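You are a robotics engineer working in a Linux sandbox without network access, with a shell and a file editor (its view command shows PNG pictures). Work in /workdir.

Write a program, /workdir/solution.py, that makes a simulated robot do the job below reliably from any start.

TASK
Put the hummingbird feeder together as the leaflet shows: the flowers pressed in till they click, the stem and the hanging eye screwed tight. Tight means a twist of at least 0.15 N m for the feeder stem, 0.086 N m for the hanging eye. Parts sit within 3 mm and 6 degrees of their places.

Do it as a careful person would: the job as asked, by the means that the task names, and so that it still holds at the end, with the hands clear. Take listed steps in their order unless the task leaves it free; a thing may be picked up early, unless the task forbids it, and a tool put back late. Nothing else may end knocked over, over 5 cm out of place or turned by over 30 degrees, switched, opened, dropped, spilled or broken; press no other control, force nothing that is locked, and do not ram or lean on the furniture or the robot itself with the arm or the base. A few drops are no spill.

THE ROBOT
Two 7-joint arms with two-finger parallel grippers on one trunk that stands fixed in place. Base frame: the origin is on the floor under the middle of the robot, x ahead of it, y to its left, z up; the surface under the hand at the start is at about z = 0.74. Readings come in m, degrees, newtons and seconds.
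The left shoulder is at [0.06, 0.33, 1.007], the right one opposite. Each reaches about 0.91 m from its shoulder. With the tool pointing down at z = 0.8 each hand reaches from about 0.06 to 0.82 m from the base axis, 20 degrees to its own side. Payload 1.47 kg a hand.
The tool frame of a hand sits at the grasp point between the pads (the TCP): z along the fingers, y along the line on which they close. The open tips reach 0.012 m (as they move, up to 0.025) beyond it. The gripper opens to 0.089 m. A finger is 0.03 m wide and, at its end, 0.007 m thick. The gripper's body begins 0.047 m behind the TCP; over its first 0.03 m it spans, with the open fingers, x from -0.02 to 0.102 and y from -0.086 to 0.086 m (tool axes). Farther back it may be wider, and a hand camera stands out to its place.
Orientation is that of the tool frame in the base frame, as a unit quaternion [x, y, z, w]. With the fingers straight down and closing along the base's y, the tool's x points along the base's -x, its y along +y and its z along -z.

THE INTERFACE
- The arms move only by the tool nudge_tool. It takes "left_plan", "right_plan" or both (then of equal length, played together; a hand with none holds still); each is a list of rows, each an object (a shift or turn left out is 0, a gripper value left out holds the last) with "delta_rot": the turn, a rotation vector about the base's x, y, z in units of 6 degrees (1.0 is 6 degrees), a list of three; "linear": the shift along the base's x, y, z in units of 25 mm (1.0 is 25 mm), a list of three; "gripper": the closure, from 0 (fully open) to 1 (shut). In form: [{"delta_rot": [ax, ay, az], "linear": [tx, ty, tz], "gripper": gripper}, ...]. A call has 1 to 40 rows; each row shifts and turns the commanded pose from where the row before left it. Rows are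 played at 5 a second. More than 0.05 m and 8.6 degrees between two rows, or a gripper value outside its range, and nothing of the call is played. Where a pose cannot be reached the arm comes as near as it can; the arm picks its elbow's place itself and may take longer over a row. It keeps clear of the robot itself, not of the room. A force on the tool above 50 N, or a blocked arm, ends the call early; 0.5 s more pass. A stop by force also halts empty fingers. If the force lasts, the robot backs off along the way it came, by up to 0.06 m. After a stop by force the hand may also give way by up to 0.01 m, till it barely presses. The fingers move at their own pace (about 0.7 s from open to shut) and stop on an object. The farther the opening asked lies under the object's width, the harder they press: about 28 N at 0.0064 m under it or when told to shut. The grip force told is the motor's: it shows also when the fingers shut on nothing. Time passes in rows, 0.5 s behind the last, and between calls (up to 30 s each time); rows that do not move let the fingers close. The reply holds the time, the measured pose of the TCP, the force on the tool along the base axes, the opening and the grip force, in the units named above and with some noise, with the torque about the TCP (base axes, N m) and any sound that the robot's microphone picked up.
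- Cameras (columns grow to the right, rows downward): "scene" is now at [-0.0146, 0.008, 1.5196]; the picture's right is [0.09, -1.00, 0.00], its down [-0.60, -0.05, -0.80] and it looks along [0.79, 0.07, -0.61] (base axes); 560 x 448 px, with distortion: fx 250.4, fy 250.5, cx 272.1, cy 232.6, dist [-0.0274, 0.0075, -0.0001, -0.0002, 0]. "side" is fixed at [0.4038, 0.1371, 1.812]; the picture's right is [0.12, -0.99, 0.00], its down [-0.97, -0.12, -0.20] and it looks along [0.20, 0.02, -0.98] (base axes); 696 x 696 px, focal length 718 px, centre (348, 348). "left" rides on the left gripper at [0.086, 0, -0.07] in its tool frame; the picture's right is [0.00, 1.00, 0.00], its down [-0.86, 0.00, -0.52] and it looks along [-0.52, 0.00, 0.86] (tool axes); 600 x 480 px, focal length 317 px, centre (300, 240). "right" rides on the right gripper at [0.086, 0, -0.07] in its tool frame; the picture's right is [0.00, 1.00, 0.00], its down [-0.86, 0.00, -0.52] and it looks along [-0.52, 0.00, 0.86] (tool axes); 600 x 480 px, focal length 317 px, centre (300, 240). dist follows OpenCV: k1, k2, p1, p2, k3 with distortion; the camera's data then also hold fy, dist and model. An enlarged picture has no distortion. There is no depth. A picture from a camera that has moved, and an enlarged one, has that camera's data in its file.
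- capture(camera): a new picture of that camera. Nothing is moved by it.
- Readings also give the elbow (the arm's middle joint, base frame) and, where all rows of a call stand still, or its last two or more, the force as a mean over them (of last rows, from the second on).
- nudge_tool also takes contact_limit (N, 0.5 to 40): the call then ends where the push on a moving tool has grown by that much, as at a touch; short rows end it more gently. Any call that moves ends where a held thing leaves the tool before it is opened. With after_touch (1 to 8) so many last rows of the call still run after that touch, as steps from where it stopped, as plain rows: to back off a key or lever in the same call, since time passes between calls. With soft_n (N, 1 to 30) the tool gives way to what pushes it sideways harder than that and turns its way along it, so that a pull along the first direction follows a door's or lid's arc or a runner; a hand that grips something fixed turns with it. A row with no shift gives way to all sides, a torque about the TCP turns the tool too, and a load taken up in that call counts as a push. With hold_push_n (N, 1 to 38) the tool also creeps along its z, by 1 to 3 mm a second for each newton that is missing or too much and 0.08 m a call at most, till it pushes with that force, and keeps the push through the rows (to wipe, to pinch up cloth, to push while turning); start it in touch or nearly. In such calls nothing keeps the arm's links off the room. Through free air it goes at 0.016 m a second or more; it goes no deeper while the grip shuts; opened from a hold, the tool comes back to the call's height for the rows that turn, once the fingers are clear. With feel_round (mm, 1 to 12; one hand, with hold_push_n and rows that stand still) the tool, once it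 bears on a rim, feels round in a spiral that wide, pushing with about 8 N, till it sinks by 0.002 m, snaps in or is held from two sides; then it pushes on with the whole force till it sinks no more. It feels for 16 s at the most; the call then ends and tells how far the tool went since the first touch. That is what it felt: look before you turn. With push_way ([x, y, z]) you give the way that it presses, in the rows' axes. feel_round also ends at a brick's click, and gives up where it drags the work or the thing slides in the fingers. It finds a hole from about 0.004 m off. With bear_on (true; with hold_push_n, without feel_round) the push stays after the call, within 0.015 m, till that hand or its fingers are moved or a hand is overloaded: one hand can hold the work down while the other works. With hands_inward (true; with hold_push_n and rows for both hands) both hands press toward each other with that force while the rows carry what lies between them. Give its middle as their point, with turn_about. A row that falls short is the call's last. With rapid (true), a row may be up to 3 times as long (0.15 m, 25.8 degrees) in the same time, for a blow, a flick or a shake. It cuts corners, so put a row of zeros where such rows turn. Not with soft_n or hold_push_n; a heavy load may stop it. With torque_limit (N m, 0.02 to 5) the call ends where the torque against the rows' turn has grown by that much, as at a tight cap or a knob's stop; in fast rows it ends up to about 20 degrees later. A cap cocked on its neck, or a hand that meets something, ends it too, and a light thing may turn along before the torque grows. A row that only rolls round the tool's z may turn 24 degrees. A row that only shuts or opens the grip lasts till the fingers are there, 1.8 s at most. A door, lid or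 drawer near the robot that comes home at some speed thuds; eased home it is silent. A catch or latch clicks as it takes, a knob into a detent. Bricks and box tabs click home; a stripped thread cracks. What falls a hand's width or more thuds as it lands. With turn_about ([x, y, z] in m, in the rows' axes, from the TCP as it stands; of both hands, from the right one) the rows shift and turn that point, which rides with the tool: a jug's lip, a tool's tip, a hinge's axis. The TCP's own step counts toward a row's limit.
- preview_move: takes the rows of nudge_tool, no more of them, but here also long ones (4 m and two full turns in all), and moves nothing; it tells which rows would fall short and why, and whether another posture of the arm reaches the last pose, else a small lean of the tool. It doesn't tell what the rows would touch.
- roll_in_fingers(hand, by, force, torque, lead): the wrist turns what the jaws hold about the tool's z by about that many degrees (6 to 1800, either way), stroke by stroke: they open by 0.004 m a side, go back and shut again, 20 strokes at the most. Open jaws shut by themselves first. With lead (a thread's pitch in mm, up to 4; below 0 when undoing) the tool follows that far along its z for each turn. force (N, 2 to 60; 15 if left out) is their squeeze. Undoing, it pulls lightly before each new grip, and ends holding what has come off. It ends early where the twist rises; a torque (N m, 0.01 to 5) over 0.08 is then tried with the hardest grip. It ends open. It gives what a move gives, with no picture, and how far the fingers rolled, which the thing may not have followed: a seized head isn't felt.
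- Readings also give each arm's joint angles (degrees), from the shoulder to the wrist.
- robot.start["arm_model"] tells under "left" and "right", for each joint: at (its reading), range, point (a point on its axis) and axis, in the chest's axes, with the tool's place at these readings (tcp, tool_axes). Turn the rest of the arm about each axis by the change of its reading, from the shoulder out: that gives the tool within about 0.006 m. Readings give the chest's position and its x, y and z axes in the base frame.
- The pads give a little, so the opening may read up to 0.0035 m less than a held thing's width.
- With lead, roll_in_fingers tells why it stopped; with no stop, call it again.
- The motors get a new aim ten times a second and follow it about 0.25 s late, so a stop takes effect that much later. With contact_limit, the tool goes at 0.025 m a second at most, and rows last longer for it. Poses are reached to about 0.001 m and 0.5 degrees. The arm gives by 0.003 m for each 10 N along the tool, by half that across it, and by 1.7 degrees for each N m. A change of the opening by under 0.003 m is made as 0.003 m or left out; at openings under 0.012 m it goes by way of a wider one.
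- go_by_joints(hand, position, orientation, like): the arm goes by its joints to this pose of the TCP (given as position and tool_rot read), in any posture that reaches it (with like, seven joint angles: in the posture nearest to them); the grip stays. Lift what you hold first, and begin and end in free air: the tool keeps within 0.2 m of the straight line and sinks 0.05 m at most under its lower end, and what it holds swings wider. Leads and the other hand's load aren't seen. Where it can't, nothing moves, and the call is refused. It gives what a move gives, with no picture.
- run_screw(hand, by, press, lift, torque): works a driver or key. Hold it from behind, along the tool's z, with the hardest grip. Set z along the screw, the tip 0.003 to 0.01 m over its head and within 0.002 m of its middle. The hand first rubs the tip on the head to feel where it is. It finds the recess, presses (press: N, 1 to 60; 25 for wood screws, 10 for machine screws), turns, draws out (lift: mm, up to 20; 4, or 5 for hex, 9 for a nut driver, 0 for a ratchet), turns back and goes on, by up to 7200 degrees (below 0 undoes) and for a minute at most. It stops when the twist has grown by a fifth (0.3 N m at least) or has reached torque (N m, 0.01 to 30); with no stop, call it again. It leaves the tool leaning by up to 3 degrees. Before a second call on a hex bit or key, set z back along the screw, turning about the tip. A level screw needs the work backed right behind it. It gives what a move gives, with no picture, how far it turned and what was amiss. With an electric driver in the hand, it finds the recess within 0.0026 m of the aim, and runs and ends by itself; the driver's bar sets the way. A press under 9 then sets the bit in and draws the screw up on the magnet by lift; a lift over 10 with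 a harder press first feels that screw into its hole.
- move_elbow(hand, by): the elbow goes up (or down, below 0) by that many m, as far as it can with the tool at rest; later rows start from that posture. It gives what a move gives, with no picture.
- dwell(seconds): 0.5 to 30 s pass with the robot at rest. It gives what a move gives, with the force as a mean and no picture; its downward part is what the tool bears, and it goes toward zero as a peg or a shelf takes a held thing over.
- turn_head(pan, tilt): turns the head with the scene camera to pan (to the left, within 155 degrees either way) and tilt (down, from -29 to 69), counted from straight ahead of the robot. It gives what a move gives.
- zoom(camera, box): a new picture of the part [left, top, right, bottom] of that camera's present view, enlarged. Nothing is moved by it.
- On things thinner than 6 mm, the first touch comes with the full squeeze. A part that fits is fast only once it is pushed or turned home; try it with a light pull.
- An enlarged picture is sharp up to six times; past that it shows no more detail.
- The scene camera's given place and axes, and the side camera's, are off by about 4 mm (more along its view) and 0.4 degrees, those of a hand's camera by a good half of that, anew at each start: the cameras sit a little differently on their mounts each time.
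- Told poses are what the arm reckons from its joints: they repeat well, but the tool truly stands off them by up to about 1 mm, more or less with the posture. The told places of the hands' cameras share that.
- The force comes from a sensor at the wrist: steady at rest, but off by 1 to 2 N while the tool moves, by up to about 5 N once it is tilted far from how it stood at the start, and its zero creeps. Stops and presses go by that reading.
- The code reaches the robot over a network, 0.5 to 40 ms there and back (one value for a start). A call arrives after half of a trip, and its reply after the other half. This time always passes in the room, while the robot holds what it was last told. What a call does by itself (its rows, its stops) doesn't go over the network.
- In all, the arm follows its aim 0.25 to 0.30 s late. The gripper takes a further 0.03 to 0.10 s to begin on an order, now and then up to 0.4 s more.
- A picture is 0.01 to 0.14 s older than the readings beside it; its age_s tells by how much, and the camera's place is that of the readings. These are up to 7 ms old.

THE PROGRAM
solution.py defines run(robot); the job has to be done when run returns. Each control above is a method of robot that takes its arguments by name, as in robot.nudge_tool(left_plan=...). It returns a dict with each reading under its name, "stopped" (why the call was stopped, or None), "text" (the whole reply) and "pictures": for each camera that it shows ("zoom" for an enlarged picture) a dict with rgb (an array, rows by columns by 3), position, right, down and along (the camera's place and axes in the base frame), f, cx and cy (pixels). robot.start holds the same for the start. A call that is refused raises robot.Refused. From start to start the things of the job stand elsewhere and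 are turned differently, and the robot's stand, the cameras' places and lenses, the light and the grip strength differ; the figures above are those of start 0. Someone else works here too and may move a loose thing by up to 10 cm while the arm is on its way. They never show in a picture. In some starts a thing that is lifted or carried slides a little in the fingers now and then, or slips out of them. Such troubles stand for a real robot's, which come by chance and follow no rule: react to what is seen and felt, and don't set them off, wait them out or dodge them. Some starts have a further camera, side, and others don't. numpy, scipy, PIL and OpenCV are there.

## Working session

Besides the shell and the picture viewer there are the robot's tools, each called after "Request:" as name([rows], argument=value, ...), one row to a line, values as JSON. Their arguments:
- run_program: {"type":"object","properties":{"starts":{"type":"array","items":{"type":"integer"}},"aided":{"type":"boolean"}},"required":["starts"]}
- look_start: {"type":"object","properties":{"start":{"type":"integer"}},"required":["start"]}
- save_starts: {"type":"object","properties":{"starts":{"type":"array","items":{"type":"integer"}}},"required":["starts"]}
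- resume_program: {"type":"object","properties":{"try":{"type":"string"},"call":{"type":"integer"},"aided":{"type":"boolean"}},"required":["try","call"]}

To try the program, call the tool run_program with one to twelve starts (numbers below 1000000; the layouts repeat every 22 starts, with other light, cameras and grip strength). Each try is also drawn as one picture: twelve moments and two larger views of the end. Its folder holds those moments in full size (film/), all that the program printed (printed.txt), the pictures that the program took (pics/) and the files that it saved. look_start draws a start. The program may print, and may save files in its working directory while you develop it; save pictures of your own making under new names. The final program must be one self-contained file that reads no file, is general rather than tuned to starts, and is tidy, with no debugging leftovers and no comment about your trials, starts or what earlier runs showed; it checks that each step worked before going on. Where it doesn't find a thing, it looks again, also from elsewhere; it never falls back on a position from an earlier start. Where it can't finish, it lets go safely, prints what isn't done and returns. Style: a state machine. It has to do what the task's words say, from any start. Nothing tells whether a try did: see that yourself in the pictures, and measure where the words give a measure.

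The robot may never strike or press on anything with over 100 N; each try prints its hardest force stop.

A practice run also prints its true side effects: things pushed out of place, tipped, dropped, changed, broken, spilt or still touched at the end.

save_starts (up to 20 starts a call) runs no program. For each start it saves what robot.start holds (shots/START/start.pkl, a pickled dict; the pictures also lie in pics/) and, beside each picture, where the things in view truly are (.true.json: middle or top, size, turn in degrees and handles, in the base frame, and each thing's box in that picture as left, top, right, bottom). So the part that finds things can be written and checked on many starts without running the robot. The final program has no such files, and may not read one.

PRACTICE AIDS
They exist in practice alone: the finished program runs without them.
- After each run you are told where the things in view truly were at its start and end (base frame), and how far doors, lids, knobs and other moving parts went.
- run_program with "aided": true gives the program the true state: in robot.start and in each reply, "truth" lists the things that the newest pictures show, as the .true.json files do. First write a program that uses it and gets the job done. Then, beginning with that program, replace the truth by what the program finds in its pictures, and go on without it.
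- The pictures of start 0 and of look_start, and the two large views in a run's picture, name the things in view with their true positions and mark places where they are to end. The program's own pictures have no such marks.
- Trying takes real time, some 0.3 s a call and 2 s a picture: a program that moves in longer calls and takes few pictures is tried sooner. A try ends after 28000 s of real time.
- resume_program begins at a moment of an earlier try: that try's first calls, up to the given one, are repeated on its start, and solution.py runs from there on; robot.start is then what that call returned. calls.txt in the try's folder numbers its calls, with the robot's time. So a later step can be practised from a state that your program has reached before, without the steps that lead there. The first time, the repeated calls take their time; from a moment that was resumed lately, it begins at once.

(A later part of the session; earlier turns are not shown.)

Request:
run_program(starts=[500,501,502,503,504,505,506,507,508,509,510])

```text
start 500: the program ran to its end; ended at 820 s after 580 calls; force stops 0; side effects: none; picture: runs/052_start500/film.png
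truly, at the start (base frame, m): feeder basin middle [0.708, 0.124, 0.778], turned -89.0 degrees; feeder cover middle [0.662, 0.429, 0.755], turned -107.0 degrees; ant moat middle [0.771, -0.033, 0.753], turned -78.0 degrees; moat seal middle [0.868, -0.073, 0.744], turned -120.0 degrees; feeder flower middle [0.558, -0.035, 0.757], turned -94.0 degrees; feeder flower middle [0.553, -0.099, 0.757], turned -94.0 degrees; feeder flower middle [0.548, -0.163, 0.757], turned -94.0 degrees; feeder flower middle [0.622, -0.04, 0.757], turned -94.0 degrees; feeder flower middle [0.617, -0.104, 0.757], turned -94.0 degrees; feeder flower middle [0.612, -0.168, 0.757], turned -94.0 degrees; feeder stem middle [0.681, -0.011, 0.791], turned -94.0 degrees; hanging eye middle [0.74, -0.222, 0.764], turned -116.0 degrees; flower block middle [0.585, -0.101, 0.749], turned -94.0 degrees
truly, at the end (base frame, m): feeder basin middle [0.649, 0.146, 0.778], turned -135.0 degrees; feeder cover middle [0.65, 0.146, 0.789], turned 175.0 degrees; ant moat middle [0.65, 0.146, 0.876], turned -79.0 degrees; moat seal middle [0.65, 0.146, 0.89], turned 2.0 degrees; feeder flower middle [0.673, 0.096, 0.785], turned -116.0 degrees; feeder flower middle [0.594, 0.151, 0.785], turned -166.0 degrees; feeder flower middle [0.618, 0.1, 0.785], turned -141.0 degrees; feeder flower middle [0.682, 0.192, 0.785], turned -85.0 degrees; feeder flower middle [0.626, 0.197, 0.785], turned -129.0 degrees; feeder flower middle [0.706, 0.141, 0.785], turned -90.0 degrees; feeder stem middle [0.649, 0.146, 0.855], turned -43.0 degrees; hanging eye middle [0.649, 0.146, 0.918], turned 60.0 degrees; flower block middle [0.585, -0.101, 0.749], turned -95.0 degrees
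Setback in APPROACH: the cover is not as it was seen
The feeder is assembled.

start 501: the program ran to its end; ended at 837 s after 592 calls; force stops 0; side effects: none; picture: runs/052_start501/film.png
truly, at the start (base frame, m): feeder basin middle [0.658, 0.14, 0.778], turned -73.0 degrees; feeder cover middle [0.676, 0.435, 0.755], turned -99.0 degrees; ant moat middle [0.78, -0.083, 0.753], turned -81.0 degrees; moat seal middle [0.731, -0.183, 0.744], turned -103.0 degrees; feeder flower middle [0.566, -0.066, 0.757], turned -77.0 degrees; feeder flower middle [0.58, -0.129, 0.757], turned -77.0 degrees; feeder flower middle [0.595, -0.191, 0.757], turned -77.0 degrees; feeder flower middle [0.628, -0.052, 0.757], turned -77.0 degrees; feeder flower middle [0.643, -0.114, 0.757], turned -77.0 degrees; feeder flower middle [0.657, -0.176, 0.757], turned -77.0 degrees; feeder stem middle [0.858, 0.065, 0.791], turned -74.0 degrees; hanging eye middle [0.878, -0.139, 0.764], turned -114.0 degrees; flower block middle [0.611, -0.121, 0.749], turned -77.0 degrees
truly, at the end (base frame, m): feeder basin middle [0.665, 0.139, 0.778], turned -146.0 degrees; feeder cover middle [0.665, 0.139, 0.789], turned 157.0 degrees; ant moat middle [0.666, 0.139, 0.876], turned -77.0 degrees; moat seal middle [0.666, 0.139, 0.89], turned -77.0 degrees; feeder flower middle [0.672, 0.083, 0.785], turned -129.0 degrees; feeder flower middle [0.613, 0.161, 0.785], turned 154.0 degrees; feeder flower middle [0.71, 0.173, 0.785], turned 166.0 degrees; feeder flower middle [0.658, 0.194, 0.785], turned -135.0 degrees; feeder flower middle [0.717, 0.117, 0.785], turned -36.0 degrees; feeder flower middle [0.621, 0.105, 0.785], turned -176.0 degrees; feeder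 stem middle [0.665, 0.139, 0.855], turned -64.0 degrees; hanging eye middle [0.665, 0.139, 0.918], turned 52.0 degrees; flower block middle [0.612, -0.121, 0.749], turned -77.0 degrees
The feeder is assembled.

start 502: the program ran to its end; ended at 781 s after 548 calls; force stops 0; side effects: none; picture: runs/052_start502/film.png
truly, at the start (base frame, m): feeder basin middle [0.725, 0.15, 0.778], turned -92.0 degrees; feeder cover middle [0.691, 0.419, 0.755], turned -60.0 degrees; ant moat middle [0.804, -0.052, 0.753], turned -104.0 degrees; moat seal middle [0.734, -0.172, 0.744], turned -113.0 degrees; feeder flower middle [0.609, -0.028, 0.757], turned -119.0 degrees; feeder flower middle [0.578, -0.084, 0.757], turned -119.0 degrees; feeder flower middle [0.547, -0.14, 0.757], turned -119.0 degrees; feeder flower middle [0.665, -0.059, 0.757], turned -119.0 degrees; feeder flower middle [0.634, -0.115, 0.757], turned -119.0 degrees; feeder flower middle [0.603, -0.171, 0.757], turned -119.0 degrees; feeder stem middle [0.805, 0.015, 0.791], turned -91.0 degrees; hanging eye middle [0.785, -0.244, 0.764], turned -93.0 degrees; flower block middle [0.606, -0.099, 0.749], turned -119.0 degrees
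truly, at the end (base frame, m): feeder basin middle [0.646, 0.177, 0.778], turned -123.0 degrees; feeder cover middle [0.647, 0.177, 0.789], turned -115.0 degrees; ant moat middle [0.647, 0.177, 0.876], turned -95.0 degrees; moat seal middle [0.646, 0.177, 0.89], turned -92.0 degrees; feeder flower middle [0.679, 0.131, 0.785], turned -88.0 degrees; feeder flower middle [0.615, 0.223, 0.785], turned -125.0 degrees; feeder flower middle [0.671, 0.228, 0.785], turned -41.0 degrees; feeder flower middle [0.591, 0.172, 0.785], turned -118.0 degrees; feeder flower middle [0.623, 0.126, 0.785], turned -161.0 degrees; feeder flower middle [0.703, 0.182, 0.785], turned -118.0 degrees; feeder stem middle [0.646, 0.177, 0.855], turned -34.0 degrees; hanging eye middle [0.646, 0.177, 0.918], turned 55.0 degrees
The feeder is assembled.

start 503: the program ran to its end; ended at 787 s after 549 calls; force stops 0; side effects: none; picture: runs/052_start503/film.png
truly, at the start (base frame, m): feeder basin middle [0.705, 0.137, 0.778], turned -98.0 degrees; feeder cover middle [0.647, 0.376, 0.755], turned -87.0 degrees; ant moat middle [0.833, -0.037, 0.753], turned -88.0 degrees; moat seal middle [0.858, -0.173, 0.744], turned -125.0 degrees; feeder flower middle [0.543, -0.031, 0.757], turned -84.0 degrees; feeder flower middle [0.549, -0.095, 0.757], turned -84.0 degrees; feeder flower middle [0.556, -0.158, 0.757], turned -84.0 degrees; feeder flower middle [0.607, -0.024, 0.757], turned -84.0 degrees; feeder flower middle [0.613, -0.088, 0.757], turned -84.0 degrees; feeder flower middle [0.62, -0.152, 0.757], turned -84.0 degrees; feeder stem middle [0.714, -0.064, 0.791], turned -125.0 degrees; hanging eye middle [0.683, -0.235, 0.764], turned -60.0 degrees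; flower block middle [0.581, -0.091, 0.749], turned -84.0 degrees
truly, at the end (base frame, m): feeder basin middle [0.636, 0.137, 0.778], turned -121.0 degrees; feeder cover middle [0.636, 0.138, 0.789], turned -134.0 degrees; ant moat middle [0.637, 0.137, 0.876], turned -78.0 degrees; moat seal middle [0.637, 0.137, 0.89], turned -106.0 degrees; feeder flower middle [0.691, 0.124, 0.785], turned -74.0 degrees; feeder flower middle [0.621, 0.191, 0.785], turned -84.0 degrees; feeder flower middle [0.597, 0.097, 0.785], turned -92.0 degrees; feeder flower middle [0.582, 0.151, 0.785], turned -127.0 degrees; feeder flower middle [0.651, 0.084, 0.785], turned -153.0 degrees; feeder flower middle [0.675, 0.178, 0.785], turned -37.0 degrees; feeder stem middle [0.636, 0.137, 0.855], turned -102.0 degrees; hanging eye middle [0.636, 0.137, 0.918], turned 51.0 degrees
The feeder is assembled.

start 504: the program ran to its end; ended at 810 s after 565 calls; force stops 0; side effects: none; picture: runs/052_start504/film.png
truly, at the start (base frame, m): feeder basin middle [0.716, 0.143, 0.778], turned -100.0 degrees; feeder cover middle [0.683, 0.418, 0.755], turned -110.0 degrees; ant moat middle [0.81, -0.122, 0.753], turned -51.0 degrees; moat seal middle [0.742, -0.148, 0.744], turned -80.0 degrees; feeder flower middle [0.545, -0.021, 0.757], turned -89.0 degrees; feeder flower middle [0.546, -0.085, 0.757], turned -89.0 degrees; feeder flower middle [0.547, -0.149, 0.757], turned -89.0 degrees; feeder flower middle [0.609, -0.02, 0.757], turned -89.0 degrees; feeder flower middle [0.61, -0.084, 0.757], turned -89.0 degrees; feeder flower middle [0.611, -0.148, 0.757], turned -89.0 degrees; feeder stem middle [0.858, 0.014, 0.791], turned -91.0 degrees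; hanging eye middle [0.678, -0.102, 0.764], turned -128.0 degrees; flower block middle [0.578, -0.085, 0.749], turned -89.0 degrees
truly, at the end (base frame, m): feeder basin middle [0.631, 0.142, 0.778], turned -157.0 degrees; feeder cover middle [0.63, 0.142, 0.789], turned 171.0 degrees; ant moat middle [0.631, 0.142, 0.876], turned -38.0 degrees; moat seal middle [0.631, 0.142, 0.89], turned 49.0 degrees; feeder flower middle [0.575, 0.151, 0.785], turned -157.0 degrees; feeder flower middle [0.65, 0.089, 0.785], turned -126.0 degrees; feeder flower middle [0.595, 0.098, 0.785], turned -96.0 degrees; feeder flower middle [0.666, 0.185, 0.785], turned -145.0 degrees; feeder flower middle [0.61, 0.194, 0.785], turned -131.0 degrees; feeder flower middle [0.686, 0.133, 0.785], turned -106.0 degrees; feeder stem middle [0.631, 0.142, 0.855], turned -69.0 degrees; hanging eye middle [0.631, 0.142, 0.918], turned 53.0 degrees
The feeder is assembled.

start 505: the program ran to its end; ended at 770 s after 539 calls; force stops 0; side effects: none; picture: runs/052_start505/film.png
truly, at the start (base frame, m): feeder basin middle [0.708, 0.176, 0.778], turned -93.0 degrees; feeder cover middle [0.665, 0.406, 0.755], turned -93.0 degrees; ant moat middle [0.732, -0.049, 0.753], turned -77.0 degrees; moat seal middle [0.648, -0.206, 0.744], turned -57.0 degrees; feeder flower middle [0.56, -0.014, 0.757], turned -85.0 degrees; feeder flower middle [0.566, -0.078, 0.757], turned -85.0 degrees; feeder flower middle [0.571, -0.142, 0.757], turned -85.0 degrees; feeder flower middle [0.624, -0.009, 0.757], turned -85.0 degrees; feeder flower middle [0.63, -0.072, 0.757], turned -85.0 degrees; feeder flower middle [0.635, -0.136, 0.757], turned -85.0 degrees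; feeder stem middle [0.815, 0.005, 0.791], turned -70.0 degrees; hanging eye middle [0.797, -0.216, 0.764], turned -89.0 degrees; flower block middle [0.598, -0.075, 0.749], turned -85.0 degrees
truly, at the end (base frame, m): feeder basin middle [0.647, 0.189, 0.778], turned -149.0 degrees; feeder cover middle [0.646, 0.19, 0.789], turned -173.0 degrees; ant moat middle [0.647, 0.189, 0.876], turned -67.0 degrees; moat seal middle [0.647, 0.188, 0.89], turned -85.0 degrees; feeder flower middle [0.68, 0.145, 0.785], turned -75.0 degrees; feeder flower middle [0.613, 0.234, 0.785], turned -118.0 degrees; feeder flower middle [0.624, 0.138, 0.785], turned 170.0 degrees; feeder flower middle [0.702, 0.197, 0.785], turned -179.0 degrees; feeder flower middle [0.591, 0.183, 0.785], turned 174.0 degrees; feeder flower middle [0.668, 0.242, 0.785], turned 175.0 degrees; feeder stem middle [0.647, 0.189, 0.855], turned -40.0 degrees; hanging eye middle [0.647, 0.189, 0.918], turned 62.0 degrees
The feeder is assembled.

start 506: the program ran to its end; ended at 781 s after 530 calls; force stops 0; side effects: none; picture: runs/052_start506/film.png
truly, at the start (base frame, m): feeder basin middle [0.663, 0.133, 0.778], turned -88.0 degrees; feeder cover middle [0.654, 0.436, 0.755], turned -80.0 degrees; ant moat middle [0.813, -0.096, 0.753], turned -86.0 degrees; moat seal middle [0.705, -0.142, 0.744], turned -108.0 degrees; feeder flower middle [0.565, -0.013, 0.757], turned -83.0 degrees; feeder flower middle [0.573, -0.077, 0.757], turned -83.0 degrees; feeder flower middle [0.58, -0.14, 0.757], turned -83.0 degrees; feeder flower middle [0.629, -0.006, 0.757], turned -83.0 degrees; feeder flower middle [0.636, -0.069, 0.757], turned -83.0 degrees;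 feeder flower middle [0.644, -0.133, 0.757], turned -83.0 degrees; feeder stem middle [0.804, 0.016, 0.791], turned -55.0 degrees; hanging eye middle [0.814, -0.166, 0.764], turned -123.0 degrees; flower block middle [0.605, -0.073, 0.749], turned -83.0 degrees
truly, at the end (base frame, m): feeder basin middle [0.662, 0.133, 0.778], turned -106.0 degrees; feeder cover middle [0.662, 0.134, 0.789], turned -127.0 degrees; ant moat middle [0.662, 0.134, 0.876], turned -75.0 degrees; moat seal middle [0.662, 0.134, 0.89], turned -97.0 degrees; feeder flower middle [0.717, 0.127, 0.785], turned -129.0 degrees; feeder flower middle [0.64, 0.185, 0.785], turned -78.0 degrees; feeder flower middle [0.684, 0.083, 0.785], turned -154.0 degrees; feeder flower middle [0.606, 0.141, 0.785], turned 28.0 degrees; feeder flower middle [0.628, 0.089, 0.785], turned 120.0 degrees; feeder flower middle [0.695, 0.179, 0.785], turned -31.0 degrees; feeder stem middle [0.662, 0.133, 0.855], turned 11.0 degrees; hanging eye middle [0.662, 0.133, 0.918], turned 51.0 degrees
The feeder is assembled.

start 507: the program ran to its end; ended at 737 s after 520 calls; force stops 0; side effects: none; picture: runs/052_start507/film.png
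truly, at the start (base frame, m): feeder basin middle [0.651, 0.167, 0.778], turned -84.0 degrees; feeder cover middle [0.633, 0.433, 0.755], turned -81.0 degrees; ant moat middle [0.756, -0.095, 0.753], turned -93.0 degrees; moat seal middle [0.745, -0.177, 0.744], turned -88.0 degrees; feeder flower middle [0.603, 0.018, 0.757], turned -87.0 degrees; feeder flower middle [0.606, -0.046, 0.757], turned -87.0 degrees; feeder flower middle [0.609, -0.11, 0.757], turned -87.0 degrees; feeder flower middle [0.667, 0.021, 0.757], turned -87.0 degrees; feeder flower middle [0.67, -0.043, 0.757], turned -87.0 degrees; feeder flower middle [0.673, -0.107, 0.757], turned -87.0 degrees; feeder stem middle [0.795, -0.016, 0.791], turned -99.0 degrees; hanging eye middle [0.856, -0.172, 0.764], turned -86.0 degrees; flower block middle [0.638, -0.044, 0.749], turned -87.0 degrees
truly, at the end (base frame, m): feeder basin middle [0.647, 0.167, 0.778], turned -107.0 degrees; feeder cover middle [0.646, 0.167, 0.789], turned -130.0 degrees; ant moat middle [0.647, 0.167, 0.876], turned -78.0 degrees; moat seal middle [0.647, 0.167, 0.89], turned -57.0 degrees; feeder flower middle [0.701, 0.157, 0.785], turned -49.0 degrees; feeder flower middle [0.627, 0.219, 0.785], turned -44.0 degrees; feeder flower middle [0.665, 0.114, 0.785], turned -151.0 degrees; feeder flower middle [0.591, 0.176, 0.785], turned 2.0 degrees; feeder flower middle [0.682, 0.21, 0.785], turned -29.0 degrees; feeder flower middle [0.61, 0.123, 0.785], turned -78.0 degrees; feeder stem middle [0.647, 0.167, 0.855], turned -14.0 degrees; hanging eye middle [0.647, 0.167, 0.918], turned 58.0 degrees
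The feeder is assembled.

start 508: the program ran to its end; ended at 822 s after 584 calls; force stops 0; side effects: none; picture: runs/052_start508/film.png
truly, at the start (base frame, m): feeder basin middle [0.719, 0.16, 0.778], turned -96.0 degrees; feeder cover middle [0.726, 0.426, 0.755], turned -71.0 degrees; ant moat middle [0.808, -0.087, 0.753], turned -73.0 degrees; moat seal middle [0.755, -0.183, 0.744], turned -94.0 degrees; feeder flower middle [0.597, -0.061, 0.757], turned -79.0 degrees; feeder flower middle [0.61, -0.124, 0.757], turned -79.0 degrees; feeder flower middle [0.622, -0.187, 0.757], turned -79.0 degrees; feeder flower middle [0.66, -0.049, 0.757], turned -79.0 degrees; feeder flower middle [0.672, -0.112, 0.757], turned -79.0 degrees; feeder flower middle [0.685, -0.174, 0.757], turned -79.0 degrees; feeder stem middle [0.79, -0.015, 0.791], turned -99.0 degrees; hanging eye middle [0.809, -0.216, 0.764], turned -60.0 degrees; flower block middle [0.641, -0.118, 0.749], turned -79.0 degrees
truly, at the end (base frame, m): feeder basin middle [0.648, 0.175, 0.778], turned -96.0 degrees; feeder cover middle [0.648, 0.176, 0.789], turned -93.0 degrees; ant moat middle [0.648, 0.175, 0.876], turned -56.0 degrees; moat seal middle [0.648, 0.175, 0.89], turned -57.0 degrees; feeder flower middle [0.601, 0.207, 0.785], turned -58.0 degrees; feeder flower middle [0.598, 0.151, 0.785], turned 60.0 degrees; feeder flower middle [0.645, 0.12, 0.785], turned -87.0 degrees; feeder flower middle [0.695, 0.145, 0.785], turned -50.0 degrees; feeder flower middle [0.698, 0.201, 0.785], turned 3.0 degrees; feeder flower middle [0.651, 0.232, 0.785], turned -6.0 degrees; feeder stem middle [0.648, 0.175, 0.855], turned 13.0 degrees; hanging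 eye middle [0.648, 0.175, 0.918], turned 67.0 degrees
Setback in APPROACH: the ant moat is not as it was seen
The feeder is assembled.

start 509: the program ran to its end; ended at 791 s after 555 calls; force stops 0; side effects: none; picture: runs/052_start509/film.png
truly, at the start (base frame, m): feeder basin middle [0.7, 0.166, 0.778], turned -82.0 degrees; feeder cover middle [0.643, 0.418, 0.755], turned -79.0 degrees; ant moat middle [0.782, -0.103, 0.753], turned -119.0 degrees; moat seal middle [0.762, -0.171, 0.744], turned -114.0 degrees; feeder flower middle [0.604, 0.019, 0.757], turned -94.0 degrees; feeder flower middle [0.6, -0.044, 0.757], turned -94.0 degrees; feeder flower middle [0.596, -0.108, 0.757], turned -94.0 degrees; feeder flower middle [0.668, 0.015, 0.757], turned -94.0 degrees; feeder flower middle [0.664, -0.048, 0.757], turned -94.0 degrees; feeder flower middle [0.66, -0.112, 0.757], turned -94.0 degrees; feeder stem middle [0.78, 0.005, 0.791], turned -97.0 degrees; hanging eye middle [0.764, -0.238, 0.764], turned -69.0 degrees; flower block middle [0.632, -0.046, 0.749], turned -94.0 degrees
truly, at the end (base frame, m): feeder basin middle [0.661, 0.201, 0.778], turned 162.0 degrees; feeder cover middle [0.661, 0.202, 0.789], turned 143.0 degrees; ant moat middle [0.662, 0.201, 0.876], turned 166.0 degrees; moat seal middle [0.661, 0.201, 0.89], turned 143.0 degrees; feeder flower middle [0.654, 0.146, 0.785], turned -173.0 degrees; feeder flower middle [0.713, 0.224, 0.785], turned -167.0 degrees; feeder flower middle [0.61, 0.18, 0.785], turned 117.0 degrees; feeder flower middle [0.668, 0.257, 0.785], turned -120.0 degrees; feeder flower middle [0.706, 0.168, 0.785], turned -122.0 degrees; feeder flower middle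 [0.616, 0.235, 0.785], turned 126.0 degrees; feeder stem middle [0.661, 0.201, 0.855], turned -118.0 degrees; hanging eye middle [0.661, 0.201, 0.918], turned -32.0 degrees
The feeder is assembled.

start 510: the program ran to its end; ended at 851 s after 596 calls; force stops 0; side effects: none; picture: runs/052_start510/film.png
truly, at the start (base frame, m): feeder basin middle [0.7, 0.157, 0.778], turned -88.0 degrees; feeder cover middle [0.669, 0.437, 0.755], turned -75.0 degrees; ant moat middle [0.758, -0.058, 0.753], turned -73.0 degrees; moat seal middle [0.739, -0.199, 0.744], turned -98.0 degrees; feeder flower middle [0.592, -0.027, 0.757], turned -88.0 degrees; feeder flower middle [0.594, -0.091, 0.757], turned -88.0 degrees; feeder flower middle [0.595, -0.155, 0.757], turned -88.0 degrees; feeder flower middle [0.656, -0.026, 0.757], turned -88.0 degrees; feeder flower middle [0.658, -0.09, 0.757], turned -88.0 degrees; feeder flower middle [0.659, -0.154, 0.757], turned -88.0 degrees; feeder stem middle [0.77, 0.019, 0.791], turned -61.0 degrees; hanging eye middle [0.796, -0.15, 0.764], turned -77.0 degrees; flower block middle [0.626, -0.09, 0.749], turned -88.0 degrees
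truly, at the end (base frame, m): feeder basin middle [0.653, 0.159, 0.778], turned -177.0 degrees; feeder cover middle [0.652, 0.159, 0.789], turned 172.0 degrees; ant moat middle [0.652, 0.159, 0.876], turned -131.0 degrees; moat seal middle [0.652, 0.159, 0.89], turned 154.0 degrees; feeder flower middle [0.687, 0.203, 0.785], turned -160.0 degrees; feeder flower middle [0.618, 0.115, 0.785], turned -115.0 degrees; feeder flower middle [0.673, 0.107, 0.785], turned -92.0 degrees; feeder flower middle [0.597, 0.167, 0.785], turned -80.0 degrees; feeder flower middle [0.631, 0.211, 0.785], turned 170.0 degrees; feeder flower middle [0.708, 0.151, 0.785], turned -75.0 degrees; feeder stem middle [0.653, 0.159, 0.855], turned -61.0 degrees; hanging eye middle [0.653, 0.159, 0.918], turned -2.0 degrees
Setback in AIM: stopped in row 5 (left hand): the held thing left the tool; the commanded pose is now the measured one
Setback in APPROACH: the flower is not as it was seen
The feeder is assembled.
```

```bash
cd /workdir && md5sum solution.py bak/51/solution.py && wc -l solution.py && ls runs | tail -5 && ls runs/052_start510
```

```text
6b6cf998c0907d6df079deef46f13cb9  solution.py
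6b6cf998c0907d6df079deef46f13cb9  bak/51/solution.py
1743 solution.py
052_start506
052_start507
052_start508
052_start509
052_start510
calls.txt
film
film.png
pics
printed.txt
solution.py
```

View /workdir/runs/052_start510/film.png

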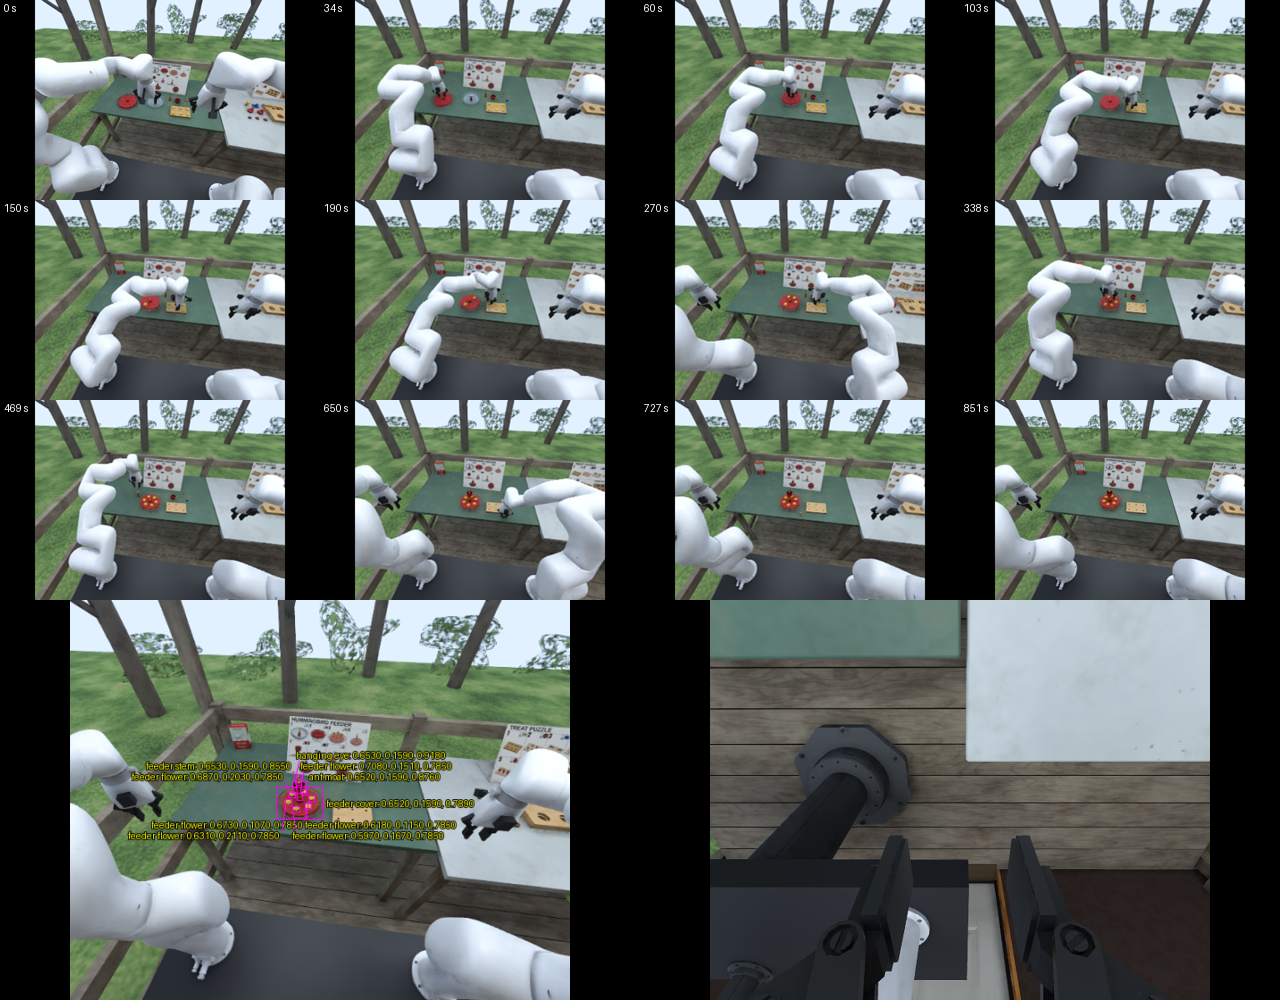

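Request:
run_program(starts=[511,512,513,514,515,516,517,518,519,520,521], aided=false)

```text
start 511: the program ran to its end; ended at 863 s after 618 calls; force stops 0; side effects: none; picture: runs/053_start511/film.png
truly, at the start (base frame, m): feeder basin middle [0.721, 0.145, 0.778], turned -97.0 degrees; feeder cover middle [0.663, 0.421, 0.755], turned -123.0 degrees; ant moat middle [0.819, -0.018, 0.753], turned -59.0 degrees; moat seal middle [0.736, -0.105, 0.744], turned -120.0 degrees; feeder flower middle [0.606, -0.025, 0.757], turned -99.0 degrees; feeder flower middle [0.596, -0.088, 0.757], turned -99.0 degrees; feeder flower middle [0.587, -0.152, 0.757], turned -99.0 degrees; feeder flower middle [0.669, -0.035, 0.757], turned -99.0 degrees; feeder flower middle [0.66, -0.098, 0.757], turned -99.0 degrees; feeder flower middle [0.65, -0.161, 0.757], turned -99.0 degrees; feeder stem middle [0.883, 0.075, 0.791], turned -103.0 degrees; hanging eye middle [0.715, -0.227, 0.764], turned -121.0 degrees; flower block middle [0.628, -0.093, 0.749], turned -99.0 degrees
truly, at the end (base frame, m): feeder basin middle [0.647, 0.152, 0.778], turned -154.0 degrees; feeder cover middle [0.646, 0.153, 0.789], turned 155.0 degrees; ant moat middle [0.646, 0.153, 0.876], turned -67.0 degrees; moat seal middle [0.646, 0.153, 0.89], turned -111.0 degrees; feeder flower middle [0.65, 0.097, 0.785], turned -83.0 degrees; feeder flower middle [0.641, 0.208, 0.785], turned -134.0 degrees; feeder flower middle [0.595, 0.176, 0.785], turned -121.0 degrees; feeder flower middle [0.696, 0.129, 0.785], turned -34.0 degrees; feeder flower middle [0.6, 0.121, 0.785], turned -159.0 degrees; feeder flower middle [0.691, 0.185, 0.785], turned 143.0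 degrees; feeder stem middle [0.647, 0.152, 0.855], turned -73.0 degrees; hanging eye middle [0.647, 0.152, 0.918], turned 38.0 degrees
Setback in GRIP: stopped in row 3 (left hand): the held thing left the tool; the commanded pose is now the measured one
The feeder is assembled.

start 512: the program ran to its end; ended at 816 s after 567 calls; force stops 0; side effects: none; picture: runs/053_start512/film.png
truly, at the start (base frame, m): feeder basin middle [0.665, 0.165, 0.778], turned -84.0 degrees; feeder cover middle [0.736, 0.403, 0.755], turned -94.0 degrees; ant moat middle [0.767, -0.103, 0.753], turned -90.0 degrees; moat seal middle [0.655, -0.216, 0.744], turned -97.0 degrees; feeder flower middle [0.588, 0.016, 0.757], turned -98.0 degrees; feeder flower middle [0.58, -0.048, 0.757], turned -98.0 degrees; feeder flower middle [0.571, -0.111, 0.757], turned -98.0 degrees; feeder flower middle [0.652, 0.007, 0.757], turned -98.0 degrees; feeder flower middle [0.643, -0.056, 0.757], turned -98.0 degrees; feeder flower middle [0.634, -0.12, 0.757], turned -98.0 degrees; feeder stem middle [0.82, -0.004, 0.791], turned -89.0 degrees; hanging eye middle [0.763, -0.238, 0.764], turned -116.0 degrees; flower block middle [0.611, -0.052, 0.749], turned -98.0 degrees
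truly, at the end (base frame, m): feeder basin middle [0.647, 0.156, 0.778], turned -158.0 degrees; feeder cover middle [0.647, 0.156, 0.789], turned 171.0 degrees; ant moat middle [0.647, 0.156, 0.876], turned -128.0 degrees; moat seal middle [0.646, 0.156, 0.89], turned -13.0 degrees; feeder flower middle [0.668, 0.104, 0.785], turned -124.0 degrees; feeder flower middle [0.627, 0.208, 0.785], turned -122.0 degrees; feeder flower middle [0.682, 0.2, 0.785], turned 143.0 degrees; feeder flower middle [0.592, 0.165, 0.785], turned -178.0 degrees; feeder flower middle [0.612, 0.113, 0.785], turned -127.0 degrees; feeder flower middle [0.703, 0.148, 0.785], turned -99.0 degrees; feeder stem middle [0.647, 0.156, 0.855], turned -68.0 degrees; hanging eye middle [0.647, 0.156, 0.918], turned 11.0 degrees
The feeder is assembled.

start 513: the program ran to its end; ended at 819 s after 572 calls; force stops 0; side effects: none; picture: runs/053_start513/film.png
truly, at the start (base frame, m): feeder basin middle [0.689, 0.142, 0.778], turned -80.0 degrees; feeder cover middle [0.765, 0.401, 0.755], turned -113.0 degrees; ant moat middle [0.804, -0.074, 0.753], turned -65.0 degrees; moat seal middle [0.739, -0.148, 0.744], turned -61.0 degrees; feeder flower middle [0.606, -0.035, 0.757], turned -116.0 degrees; feeder flower middle [0.577, -0.092, 0.757], turned -116.0 degrees; feeder flower middle [0.549, -0.15, 0.757], turned -116.0 degrees; feeder flower middle [0.663, -0.064, 0.757], turned -116.0 degrees; feeder flower middle [0.634, -0.121, 0.757], turned -116.0 degrees; feeder flower middle [0.606, -0.178, 0.757], turned -116.0 degrees; feeder stem middle [0.865, 0.067, 0.791], turned -111.0 degrees; hanging eye middle [0.897, -0.142, 0.764], turned -107.0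 degrees; flower block middle [0.606, -0.107, 0.749], turned -116.0 degrees
truly, at the end (base frame, m): feeder basin middle [0.649, 0.168, 0.778], turned -81.0 degrees; feeder cover middle [0.649, 0.168, 0.789], turned -135.0 degrees; ant moat middle [0.649, 0.169, 0.876], turned -50.0 degrees; moat seal middle [0.649, 0.168, 0.89], turned -41.0 degrees; feeder flower middle [0.703, 0.154, 0.785], turned -101.0 degrees; feeder flower middle [0.595, 0.182, 0.785], turned -67.0 degrees; feeder flower middle [0.688, 0.208, 0.785], turned -176.0 degrees; feeder flower middle [0.609, 0.128, 0.785], turned -74.0 degrees; feeder flower middle [0.634, 0.222, 0.785], turned -153.0 degrees; feeder flower middle [0.663, 0.114, 0.785], turned -112.0 degrees; feeder stem middle [0.649, 0.168, 0.855], turned -31.0 degrees; hanging eye middle [0.649, 0.168, 0.918], turned 60.0 degrees; flower block middle [0.606, -0.107, 0.749], turned -117.0 degrees
Setback in AIM: the seal has slid too far in the fingers
The feeder is assembled.

start 514: the program ran to its end; ended at 1048 s after 727 calls; force stops 0; side effects: none; picture: runs/053_start514/film.png
truly, at the start (base frame, m): feeder basin middle [0.662, 0.152, 0.778], turned -102.0 degrees; feeder cover middle [0.685, 0.409, 0.755], turned -104.0 degrees; ant moat middle [0.758, -0.085, 0.753], turned -124.0 degrees; moat seal middle [0.743, -0.176, 0.744], turned -111.0 degrees; feeder flower middle [0.605, -0.022, 0.757], turned -99.0 degrees; feeder flower middle [0.594, -0.085, 0.757], turned -99.0 degrees; feeder flower middle [0.584, -0.148, 0.757], turned -99.0 degrees; feeder flower middle [0.668, -0.032, 0.757], turned -99.0 degrees; feeder flower middle [0.658, -0.096, 0.757], turned -99.0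 degrees; feeder flower middle [0.647, -0.159, 0.757], turned -99.0 degrees; feeder stem middle [0.82, 0.087, 0.791], turned -112.0 degrees; hanging eye middle [0.833, -0.167, 0.764], turned -57.0 degrees; flower block middle [0.626, -0.09, 0.749], turned -99.0 degrees
truly, at the end (base frame, m): feeder basin middle [0.663, 0.157, 0.778], turned -134.0 degrees; feeder cover middle [0.663, 0.157, 0.789], turned -162.0 degrees; ant moat middle [0.664, 0.157, 0.876], turned -127.0 degrees; moat seal middle [0.664, 0.157, 0.89], turned -92.0 degrees; feeder flower middle [0.705, 0.119, 0.785], turned -55.0 degrees; feeder flower middle [0.622, 0.194, 0.785], turned -97.0 degrees; feeder flower middle [0.716, 0.174, 0.785], turned -176.0 degrees; feeder flower middle [0.61, 0.139, 0.785], turned -168.0 degrees; feeder flower middle [0.652, 0.102, 0.785], turned -119.0 degrees; feeder flower middle [0.675, 0.212, 0.785], turned -179.0 degrees; feeder stem middle [0.663, 0.157, 0.855], turned -64.0 degrees; hanging eye middle [0.663, 0.157, 0.918], turned 41.0 degrees
Setback in AIM: stopped in row 10 (left hand): the held thing left the tool; the commanded pose is now the measured one
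Setback in APPROACH: the hanging eye is not as it was seen
The feeder is assembled.

start 515: the program ran to its end; ended at 888 s after 617 calls; force stops 0; side effects: none; picture: runs/053_start515/film.png
truly, at the start (base frame, m): feeder basin middle [0.7, 0.149, 0.778], turned -88.0 degrees; feeder cover middle [0.765, 0.385, 0.755], turned -89.0 degrees; ant moat middle [0.834, -0.111, 0.753], turned -74.0 degrees; moat seal middle [0.654, -0.222, 0.744], turned -93.0 degrees; feeder flower middle [0.618, -0.001, 0.757], turned -112.0 degrees; feeder flower middle [0.595, -0.06, 0.757], turned -112.0 degrees; feeder flower middle [0.571, -0.12, 0.757], turned -112.0 degrees; feeder flower middle [0.678, -0.025, 0.757], turned -112.0 degrees; feeder flower middle [0.654, -0.084, 0.757], turned -112.0 degrees; feeder flower middle [0.63, -0.144, 0.757], turned -112.0 degrees; feeder stem middle [0.792, 0.016, 0.791], turned -65.0 degrees; hanging eye middle [0.783, -0.233, 0.764], turned -107.0 degrees; flower block middle [0.624, -0.072, 0.749], turned -112.0 degrees
truly, at the end (base frame, m): feeder basin middle [0.652, 0.178, 0.778], turned -138.0 degrees; feeder cover middle [0.651, 0.178, 0.789], turned -160.0 degrees; ant moat middle [0.653, 0.177, 0.876], turned -68.0 degrees; moat seal middle [0.652, 0.177, 0.89], turned -29.0 degrees; feeder flower middle [0.694, 0.142, 0.785], turned 157.0 degrees; feeder flower middle [0.608, 0.214, 0.785], turned -113.0 degrees; feeder flower middle [0.598, 0.159, 0.785], turned 160.0 degrees; feeder flower middle [0.704, 0.197, 0.785], turned -156.0 degrees; feeder flower middle [0.661, 0.233, 0.785], turned 163.0 degrees; feeder flower middle [0.641, 0.123, 0.785], turned -140.0 degrees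; feeder stem middle [0.652, 0.178, 0.855], turned -25.0 degrees; hanging eye middle [0.652, 0.178, 0.918], turned 43.0 degrees
Setback in GRIP: stopped in row 3 (left hand): the held thing left the tool; the commanded pose is now the measured one
Setback in GRIP: stopped in row 3 (left hand): the held thing left the tool; the commanded pose is now the measured one
The feeder is assembled.

start 516: the program ran to its end; ended at 856 s after 596 calls; force stops 0; side effects: none; picture: runs/053_start516/film.png
truly, at the start (base frame, m): feeder basin middle [0.713, 0.169, 0.778], turned -90.0 degrees; feeder cover middle [0.705, 0.383, 0.755], turned -90.0 degrees; ant moat middle [0.816, -0.102, 0.753], turned -91.0 degrees; moat seal middle [0.745, -0.139, 0.744], turned -90.0 degrees; feeder flower middle [0.564, -0.017, 0.757], turned -64.0 degrees; feeder flower middle [0.593, -0.074, 0.757], turned -64.0 degrees; feeder flower middle [0.621, -0.132, 0.757], turned -64.0 degrees; feeder flower middle [0.622, 0.011, 0.757], turned -64.0 degrees; feeder flower middle [0.65, -0.046, 0.757], turned -64.0 degrees; feeder flower middle [0.679, -0.103, 0.757], turned -64.0 degrees; feeder stem middle [0.806, 0.05, 0.791], turned -65.0 degrees; hanging eye middle [0.796, -0.24, 0.764], turned -96.0 degrees; flower block middle [0.621, -0.06, 0.749], turned -64.0 degrees
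truly, at the end (base frame, m): feeder basin middle [0.655, 0.2, 0.778], turned -113.0 degrees; feeder cover middle [0.654, 0.2, 0.789], turned -134.0 degrees; ant moat middle [0.655, 0.2, 0.876], turned -78.0 degrees; moat seal middle [0.655, 0.2, 0.89], turned -48.0 degrees; feeder flower middle [0.709, 0.186, 0.785], turned -79.0 degrees; feeder flower middle [0.615, 0.159, 0.785], turned -143.0 degrees; feeder flower middle [0.638, 0.253, 0.785], turned -102.0 degrees; feeder flower middle [0.6, 0.213, 0.785], turned -73.0 degrees; feeder flower middle [0.693, 0.24, 0.785], turned -122.0 degrees; feeder flower middle [0.67, 0.146, 0.785], turned -68.0 degrees; feeder stem middle [0.655, 0.2, 0.855], turned -1.0 degrees; hanging eye middle [0.655, 0.2, 0.918], turned 53.0 degrees
The feeder is assembled.

start 517: the program ran to its end; ended at 815 s after 579 calls; force stops 0; side effects: none; picture: runs/053_start517/film.png
truly, at the start (base frame, m): feeder basin middle [0.68, 0.16, 0.778], turned -69.0 degrees; feeder cover middle [0.704, 0.42, 0.755], turned -105.0 degrees; ant moat middle [0.766, -0.086, 0.753], turned -92.0 degrees; moat seal middle [0.67, -0.222, 0.744], turned -117.0 degrees; feeder flower middle [0.557, -0.03, 0.757], turned -74.0 degrees; feeder flower middle [0.574, -0.092, 0.757], turned -74.0 degrees; feeder flower middle [0.592, -0.153, 0.757], turned -74.0 degrees; feeder flower middle [0.619, -0.013, 0.757], turned -74.0 degrees; feeder flower middle [0.636, -0.074, 0.757], turned -74.0 degrees; feeder flower middle [0.653, -0.136, 0.757], turned -74.0 degrees; feeder stem middle [0.832, 0.014, 0.791], turned -63.0 degrees; hanging eye middle [0.834, -0.058, 0.764], turned -72.0 degrees; flower block middle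 [0.605, -0.083, 0.749], turned -74.0 degrees
truly, at the end (base frame, m): feeder basin middle [0.679, 0.158, 0.778], turned -160.0 degrees; feeder cover middle [0.679, 0.159, 0.789], turned 141.0 degrees; ant moat middle [0.68, 0.158, 0.876], turned -121.0 degrees; moat seal middle [0.68, 0.158, 0.89], turned -125.0 degrees; feeder flower middle [0.688, 0.214, 0.785], turned -146.0 degrees; feeder flower middle [0.635, 0.194, 0.785], turned 139.0 degrees; feeder flower middle [0.626, 0.138, 0.785], turned -98.0 degrees; feeder flower middle [0.67, 0.103, 0.785], turned -149.0 degrees; feeder flower middle [0.722, 0.123, 0.785], turned 143.0 degrees; feeder flower middle [0.731, 0.178, 0.785], turned -169.0 degrees; feeder stem middle [0.679, 0.158, 0.855], turned -68.0 degrees; hanging eye middle [0.679, 0.158, 0.918], turned 13.0 degrees
The feeder is assembled.

start 518: the program ran to its end; ended at 780 s after 537 calls; force stops 0; side effects: none; picture: runs/053_start518/film.png
truly, at the start (base frame, m): feeder basin middle [0.668, 0.137, 0.778], turned -77.0 degrees; feeder cover middle [0.673, 0.374, 0.755], turned -88.0 degrees; ant moat middle [0.777, -0.072, 0.753], turned -98.0 degrees; moat seal middle [0.722, -0.169, 0.744], turned -117.0 degrees; feeder flower middle [0.565, -0.014, 0.757], turned -98.0 degrees; feeder flower middle [0.556, -0.078, 0.757], turned -98.0 degrees; feeder flower middle [0.547, -0.141, 0.757], turned -98.0 degrees; feeder flower middle [0.628, -0.023, 0.757], turned -98.0 degrees; feeder flower middle [0.619, -0.086, 0.757], turned -98.0 degrees; feeder flower middle [0.611, -0.15, 0.757], turned -98.0 degrees; feeder stem middle [0.693, -0.011, 0.791], turned -98.0 degrees; hanging eye middle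 [0.693, -0.086, 0.764], turned -101.0 degrees; flower block middle [0.588, -0.082, 0.749], turned -98.0 degrees
truly, at the end (base frame, m): feeder basin middle [0.674, 0.138, 0.778], turned -137.0 degrees; feeder cover middle [0.674, 0.139, 0.789], turned -170.0 degrees; ant moat middle [0.673, 0.138, 0.876], turned -95.0 degrees; moat seal middle [0.674, 0.138, 0.89], turned -75.0 degrees; feeder flower middle [0.71, 0.095, 0.785], turned -94.0 degrees; feeder flower middle [0.693, 0.191, 0.785], turned -117.0 degrees; feeder flower middle [0.619, 0.129, 0.785], turned 164.0 degrees; feeder flower middle [0.638, 0.181, 0.785], turned -115.0 degrees; feeder flower middle [0.654, 0.086, 0.785], turned -126.0 degrees; feeder flower middle [0.729, 0.148, 0.785], turned -84.0 degrees; feeder stem middle [0.674, 0.138, 0.855], turned -38.0 degrees; hanging eye middle [0.674, 0.138, 0.918], turned 50.0 degrees
Setback in GRIP: the fingers did not shut on the seal
The feeder is assembled.

start 519: the program ran to its end; ended at 967 s after 679 calls; force stops 0; side effects: none; picture: runs/053_start519/film.png
truly, at the start (base frame, m): feeder basin middle [0.66, 0.169, 0.778], turned -90.0 degrees; feeder cover middle [0.667, 0.421, 0.755], turned -95.0 degrees; ant moat middle [0.757, -0.037, 0.753], turned -75.0 degrees; moat seal middle [0.747, -0.149, 0.744], turned -89.0 degrees; feeder flower middle [0.611, -0.022, 0.757], turned -109.0 degrees; feeder flower middle [0.59, -0.083, 0.757], turned -109.0 degrees; feeder flower middle [0.57, -0.143, 0.757], turned -109.0 degrees; feeder flower middle [0.671, -0.043, 0.757], turned -109.0 degrees; feeder flower middle [0.651, -0.103, 0.757], turned -109.0 degrees; feeder flower middle [0.63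, -0.164, 0.757], turned -109.0 degrees; feeder stem middle [0.746, 0.048, 0.791], turned -101.0 degrees; hanging eye middle [0.827, -0.23, 0.764], turned -63.0 degrees; flower block middle [0.621, -0.093, 0.749], turned -109.0 degrees
truly, at the end (base frame, m): feeder basin middle [0.666, 0.263, 0.778], turned -156.0 degrees; feeder cover middle [0.667, 0.263, 0.789], turned 175.0 degrees; ant moat middle [0.666, 0.262, 0.876], turned -99.0 degrees; moat seal middle [0.666, 0.262, 0.89], turned 9.0 degrees; feeder flower middle [0.69, 0.213, 0.785], turned -97.0 degrees; feeder flower middle [0.643, 0.314, 0.785], turned -94.0 degrees; feeder flower middle [0.635, 0.218, 0.785], turned 134.0 degrees; feeder flower middle [0.699, 0.309, 0.785], turned 174.0 degrees; feeder flower middle [0.611, 0.268, 0.785], turned -174.0 degrees; feeder flower middle [0.723, 0.258, 0.785], turned -114.0 degrees; feeder stem middle [0.666, 0.263, 0.855], turned -61.0 degrees; hanging eye middle [0.666, 0.263, 0.918], turned 37.0 degrees
Setback in APPROACH: the seal is not as it was seen
Setback in CHECK: the seal is not in its seat
The feeder is assembled.

start 520: the program ran to its end; ended at 900 s after 646 calls; force stops 0; side effects: none; picture: runs/053_start520/film.png
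truly, at the start (base frame, m): feeder basin middle [0.646, 0.142, 0.778], turned -73.0 degrees; feeder cover middle [0.659, 0.409, 0.755], turned -103.0 degrees; ant moat middle [0.802, -0.086, 0.753], turned -85.0 degrees; moat seal middle [0.751, -0.205, 0.744], turned -126.0 degrees; feeder flower middle [0.609, -0.044, 0.757], turned -107.0 degrees; feeder flower middle [0.591, -0.105, 0.757], turned -107.0 degrees; feeder flower middle [0.573, -0.167, 0.757], turned -107.0 degrees; feeder flower middle [0.67, -0.062, 0.757], turned -107.0 degrees; feeder flower middle [0.652, -0.123, 0.757], turned -107.0 degrees; feeder flower middle [0.634, -0.185, 0.757], turned -107.0 degrees; feeder stem middle [0.802, -0.002, 0.791], turned -59.0 degrees; hanging eye middle [0.817, -0.183, 0.764], turned -74.0 degrees; flower block middle [0.621, -0.114, 0.749], turned -107.0 degrees
truly, at the end (base frame, m): feeder basin middle [0.641, 0.137, 0.778], turned -118.0 degrees; feeder cover middle [0.641, 0.137, 0.789], turned -175.0 degrees; ant moat middle [0.642, 0.137, 0.876], turned -77.0 degrees; moat seal middle [0.641, 0.136, 0.89], turned -1.0 degrees; feeder flower middle [0.673, 0.091, 0.785], turned -137.0 degrees; feeder flower middle [0.609, 0.183, 0.785], turned -132.0 degrees; feeder flower middle [0.585, 0.132, 0.785], turned -87.0 degrees; feeder flower middle [0.697, 0.142, 0.785], turned -163.0 degrees; feeder flower middle [0.664, 0.188, 0.785], turned 127.0 degrees; feeder flower middle [0.618, 0.086, 0.785], turned -35.0 degrees; feeder stem middle [0.641, 0.137, 0.855], turned -17.0 degrees; hanging eye middle [0.641, 0.137, 0.918], turned 59.0 degrees
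Setback in AIM: stopped in row 4 (right hand): the held thing left the tool; the commanded pose is now the measured one
Setback in GRIP: the fingers did not shut on the seal
Setback in SET_DOWN: stopped in row 11 (right hand): the held thing left the tool; the commanded pose is now the measured one
The feeder is assembled.

start 521: the program ran to its end; ended at 917 s after 639 calls; force stops 0; side effects: none; picture: runs/053_start521/film.png
truly, at the start (base frame, m): feeder basin middle [0.666, 0.157, 0.778], turned -113.0 degrees; feeder cover middle [0.707, 0.444, 0.755], turned -110.0 degrees; ant moat middle [0.747, -0.015, 0.753], turned -114.0 degrees; moat seal middle [0.729, -0.177, 0.744], turned -61.0 degrees; feeder flower middle [0.566, -0.05, 0.757], turned -89.0 degrees; feeder flower middle [0.567, -0.114, 0.757], turned -89.0 degrees; feeder flower middle [0.568, -0.178, 0.757], turned -89.0 degrees; feeder flower middle [0.63, -0.049, 0.757], turned -89.0 degrees; feeder flower middle [0.631, -0.113, 0.757], turned -89.0 degrees; feeder flower middle [0.632, -0.177, 0.757], turned -89.0 degrees; feeder stem middle [0.827, 0.114, 0.791], turned -102.0 degrees; hanging eye middle [0.831, -0.153, 0.764], turned -67.0 degrees; flower block middle [0.599, -0.114, 0.749], turned -89.0 degrees
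truly, at the end (base frame, m): feeder basin middle [0.659, 0.155, 0.778], turned 175.0 degrees; feeder cover middle [0.66, 0.156, 0.789], turned 152.0 degrees; ant moat middle [0.66, 0.155, 0.876], turned -120.0 degrees; moat seal middle [0.66, 0.155, 0.89], turned -53.0 degrees; feeder flower middle [0.662, 0.1, 0.785], turned -96.0 degrees; feeder flower middle [0.658, 0.212, 0.785], turned -138.0 degrees; feeder flower middle [0.613, 0.126, 0.785], turned 133.0 degrees; feeder flower middle [0.71, 0.13, 0.785], turned -50.0 degrees; feeder flower middle [0.61, 0.182, 0.785], turned 139.0 degrees; feeder flower middle [0.707, 0.186, 0.785], turned -55.0 degrees; feeder stem middle [0.659, 0.155, 0.855], turned -90.0 degrees; hanging eye middle [0.659, 0.155, 0.918], turned 50.0 degrees; flower block middle [0.6, -0.113, 0.749], turned -89.0 degrees
Setback in AIM: the seal has slid too far in the fingers
Setback in AIM: the seal has slid too far in the fingers
The feeder is assembled.
```

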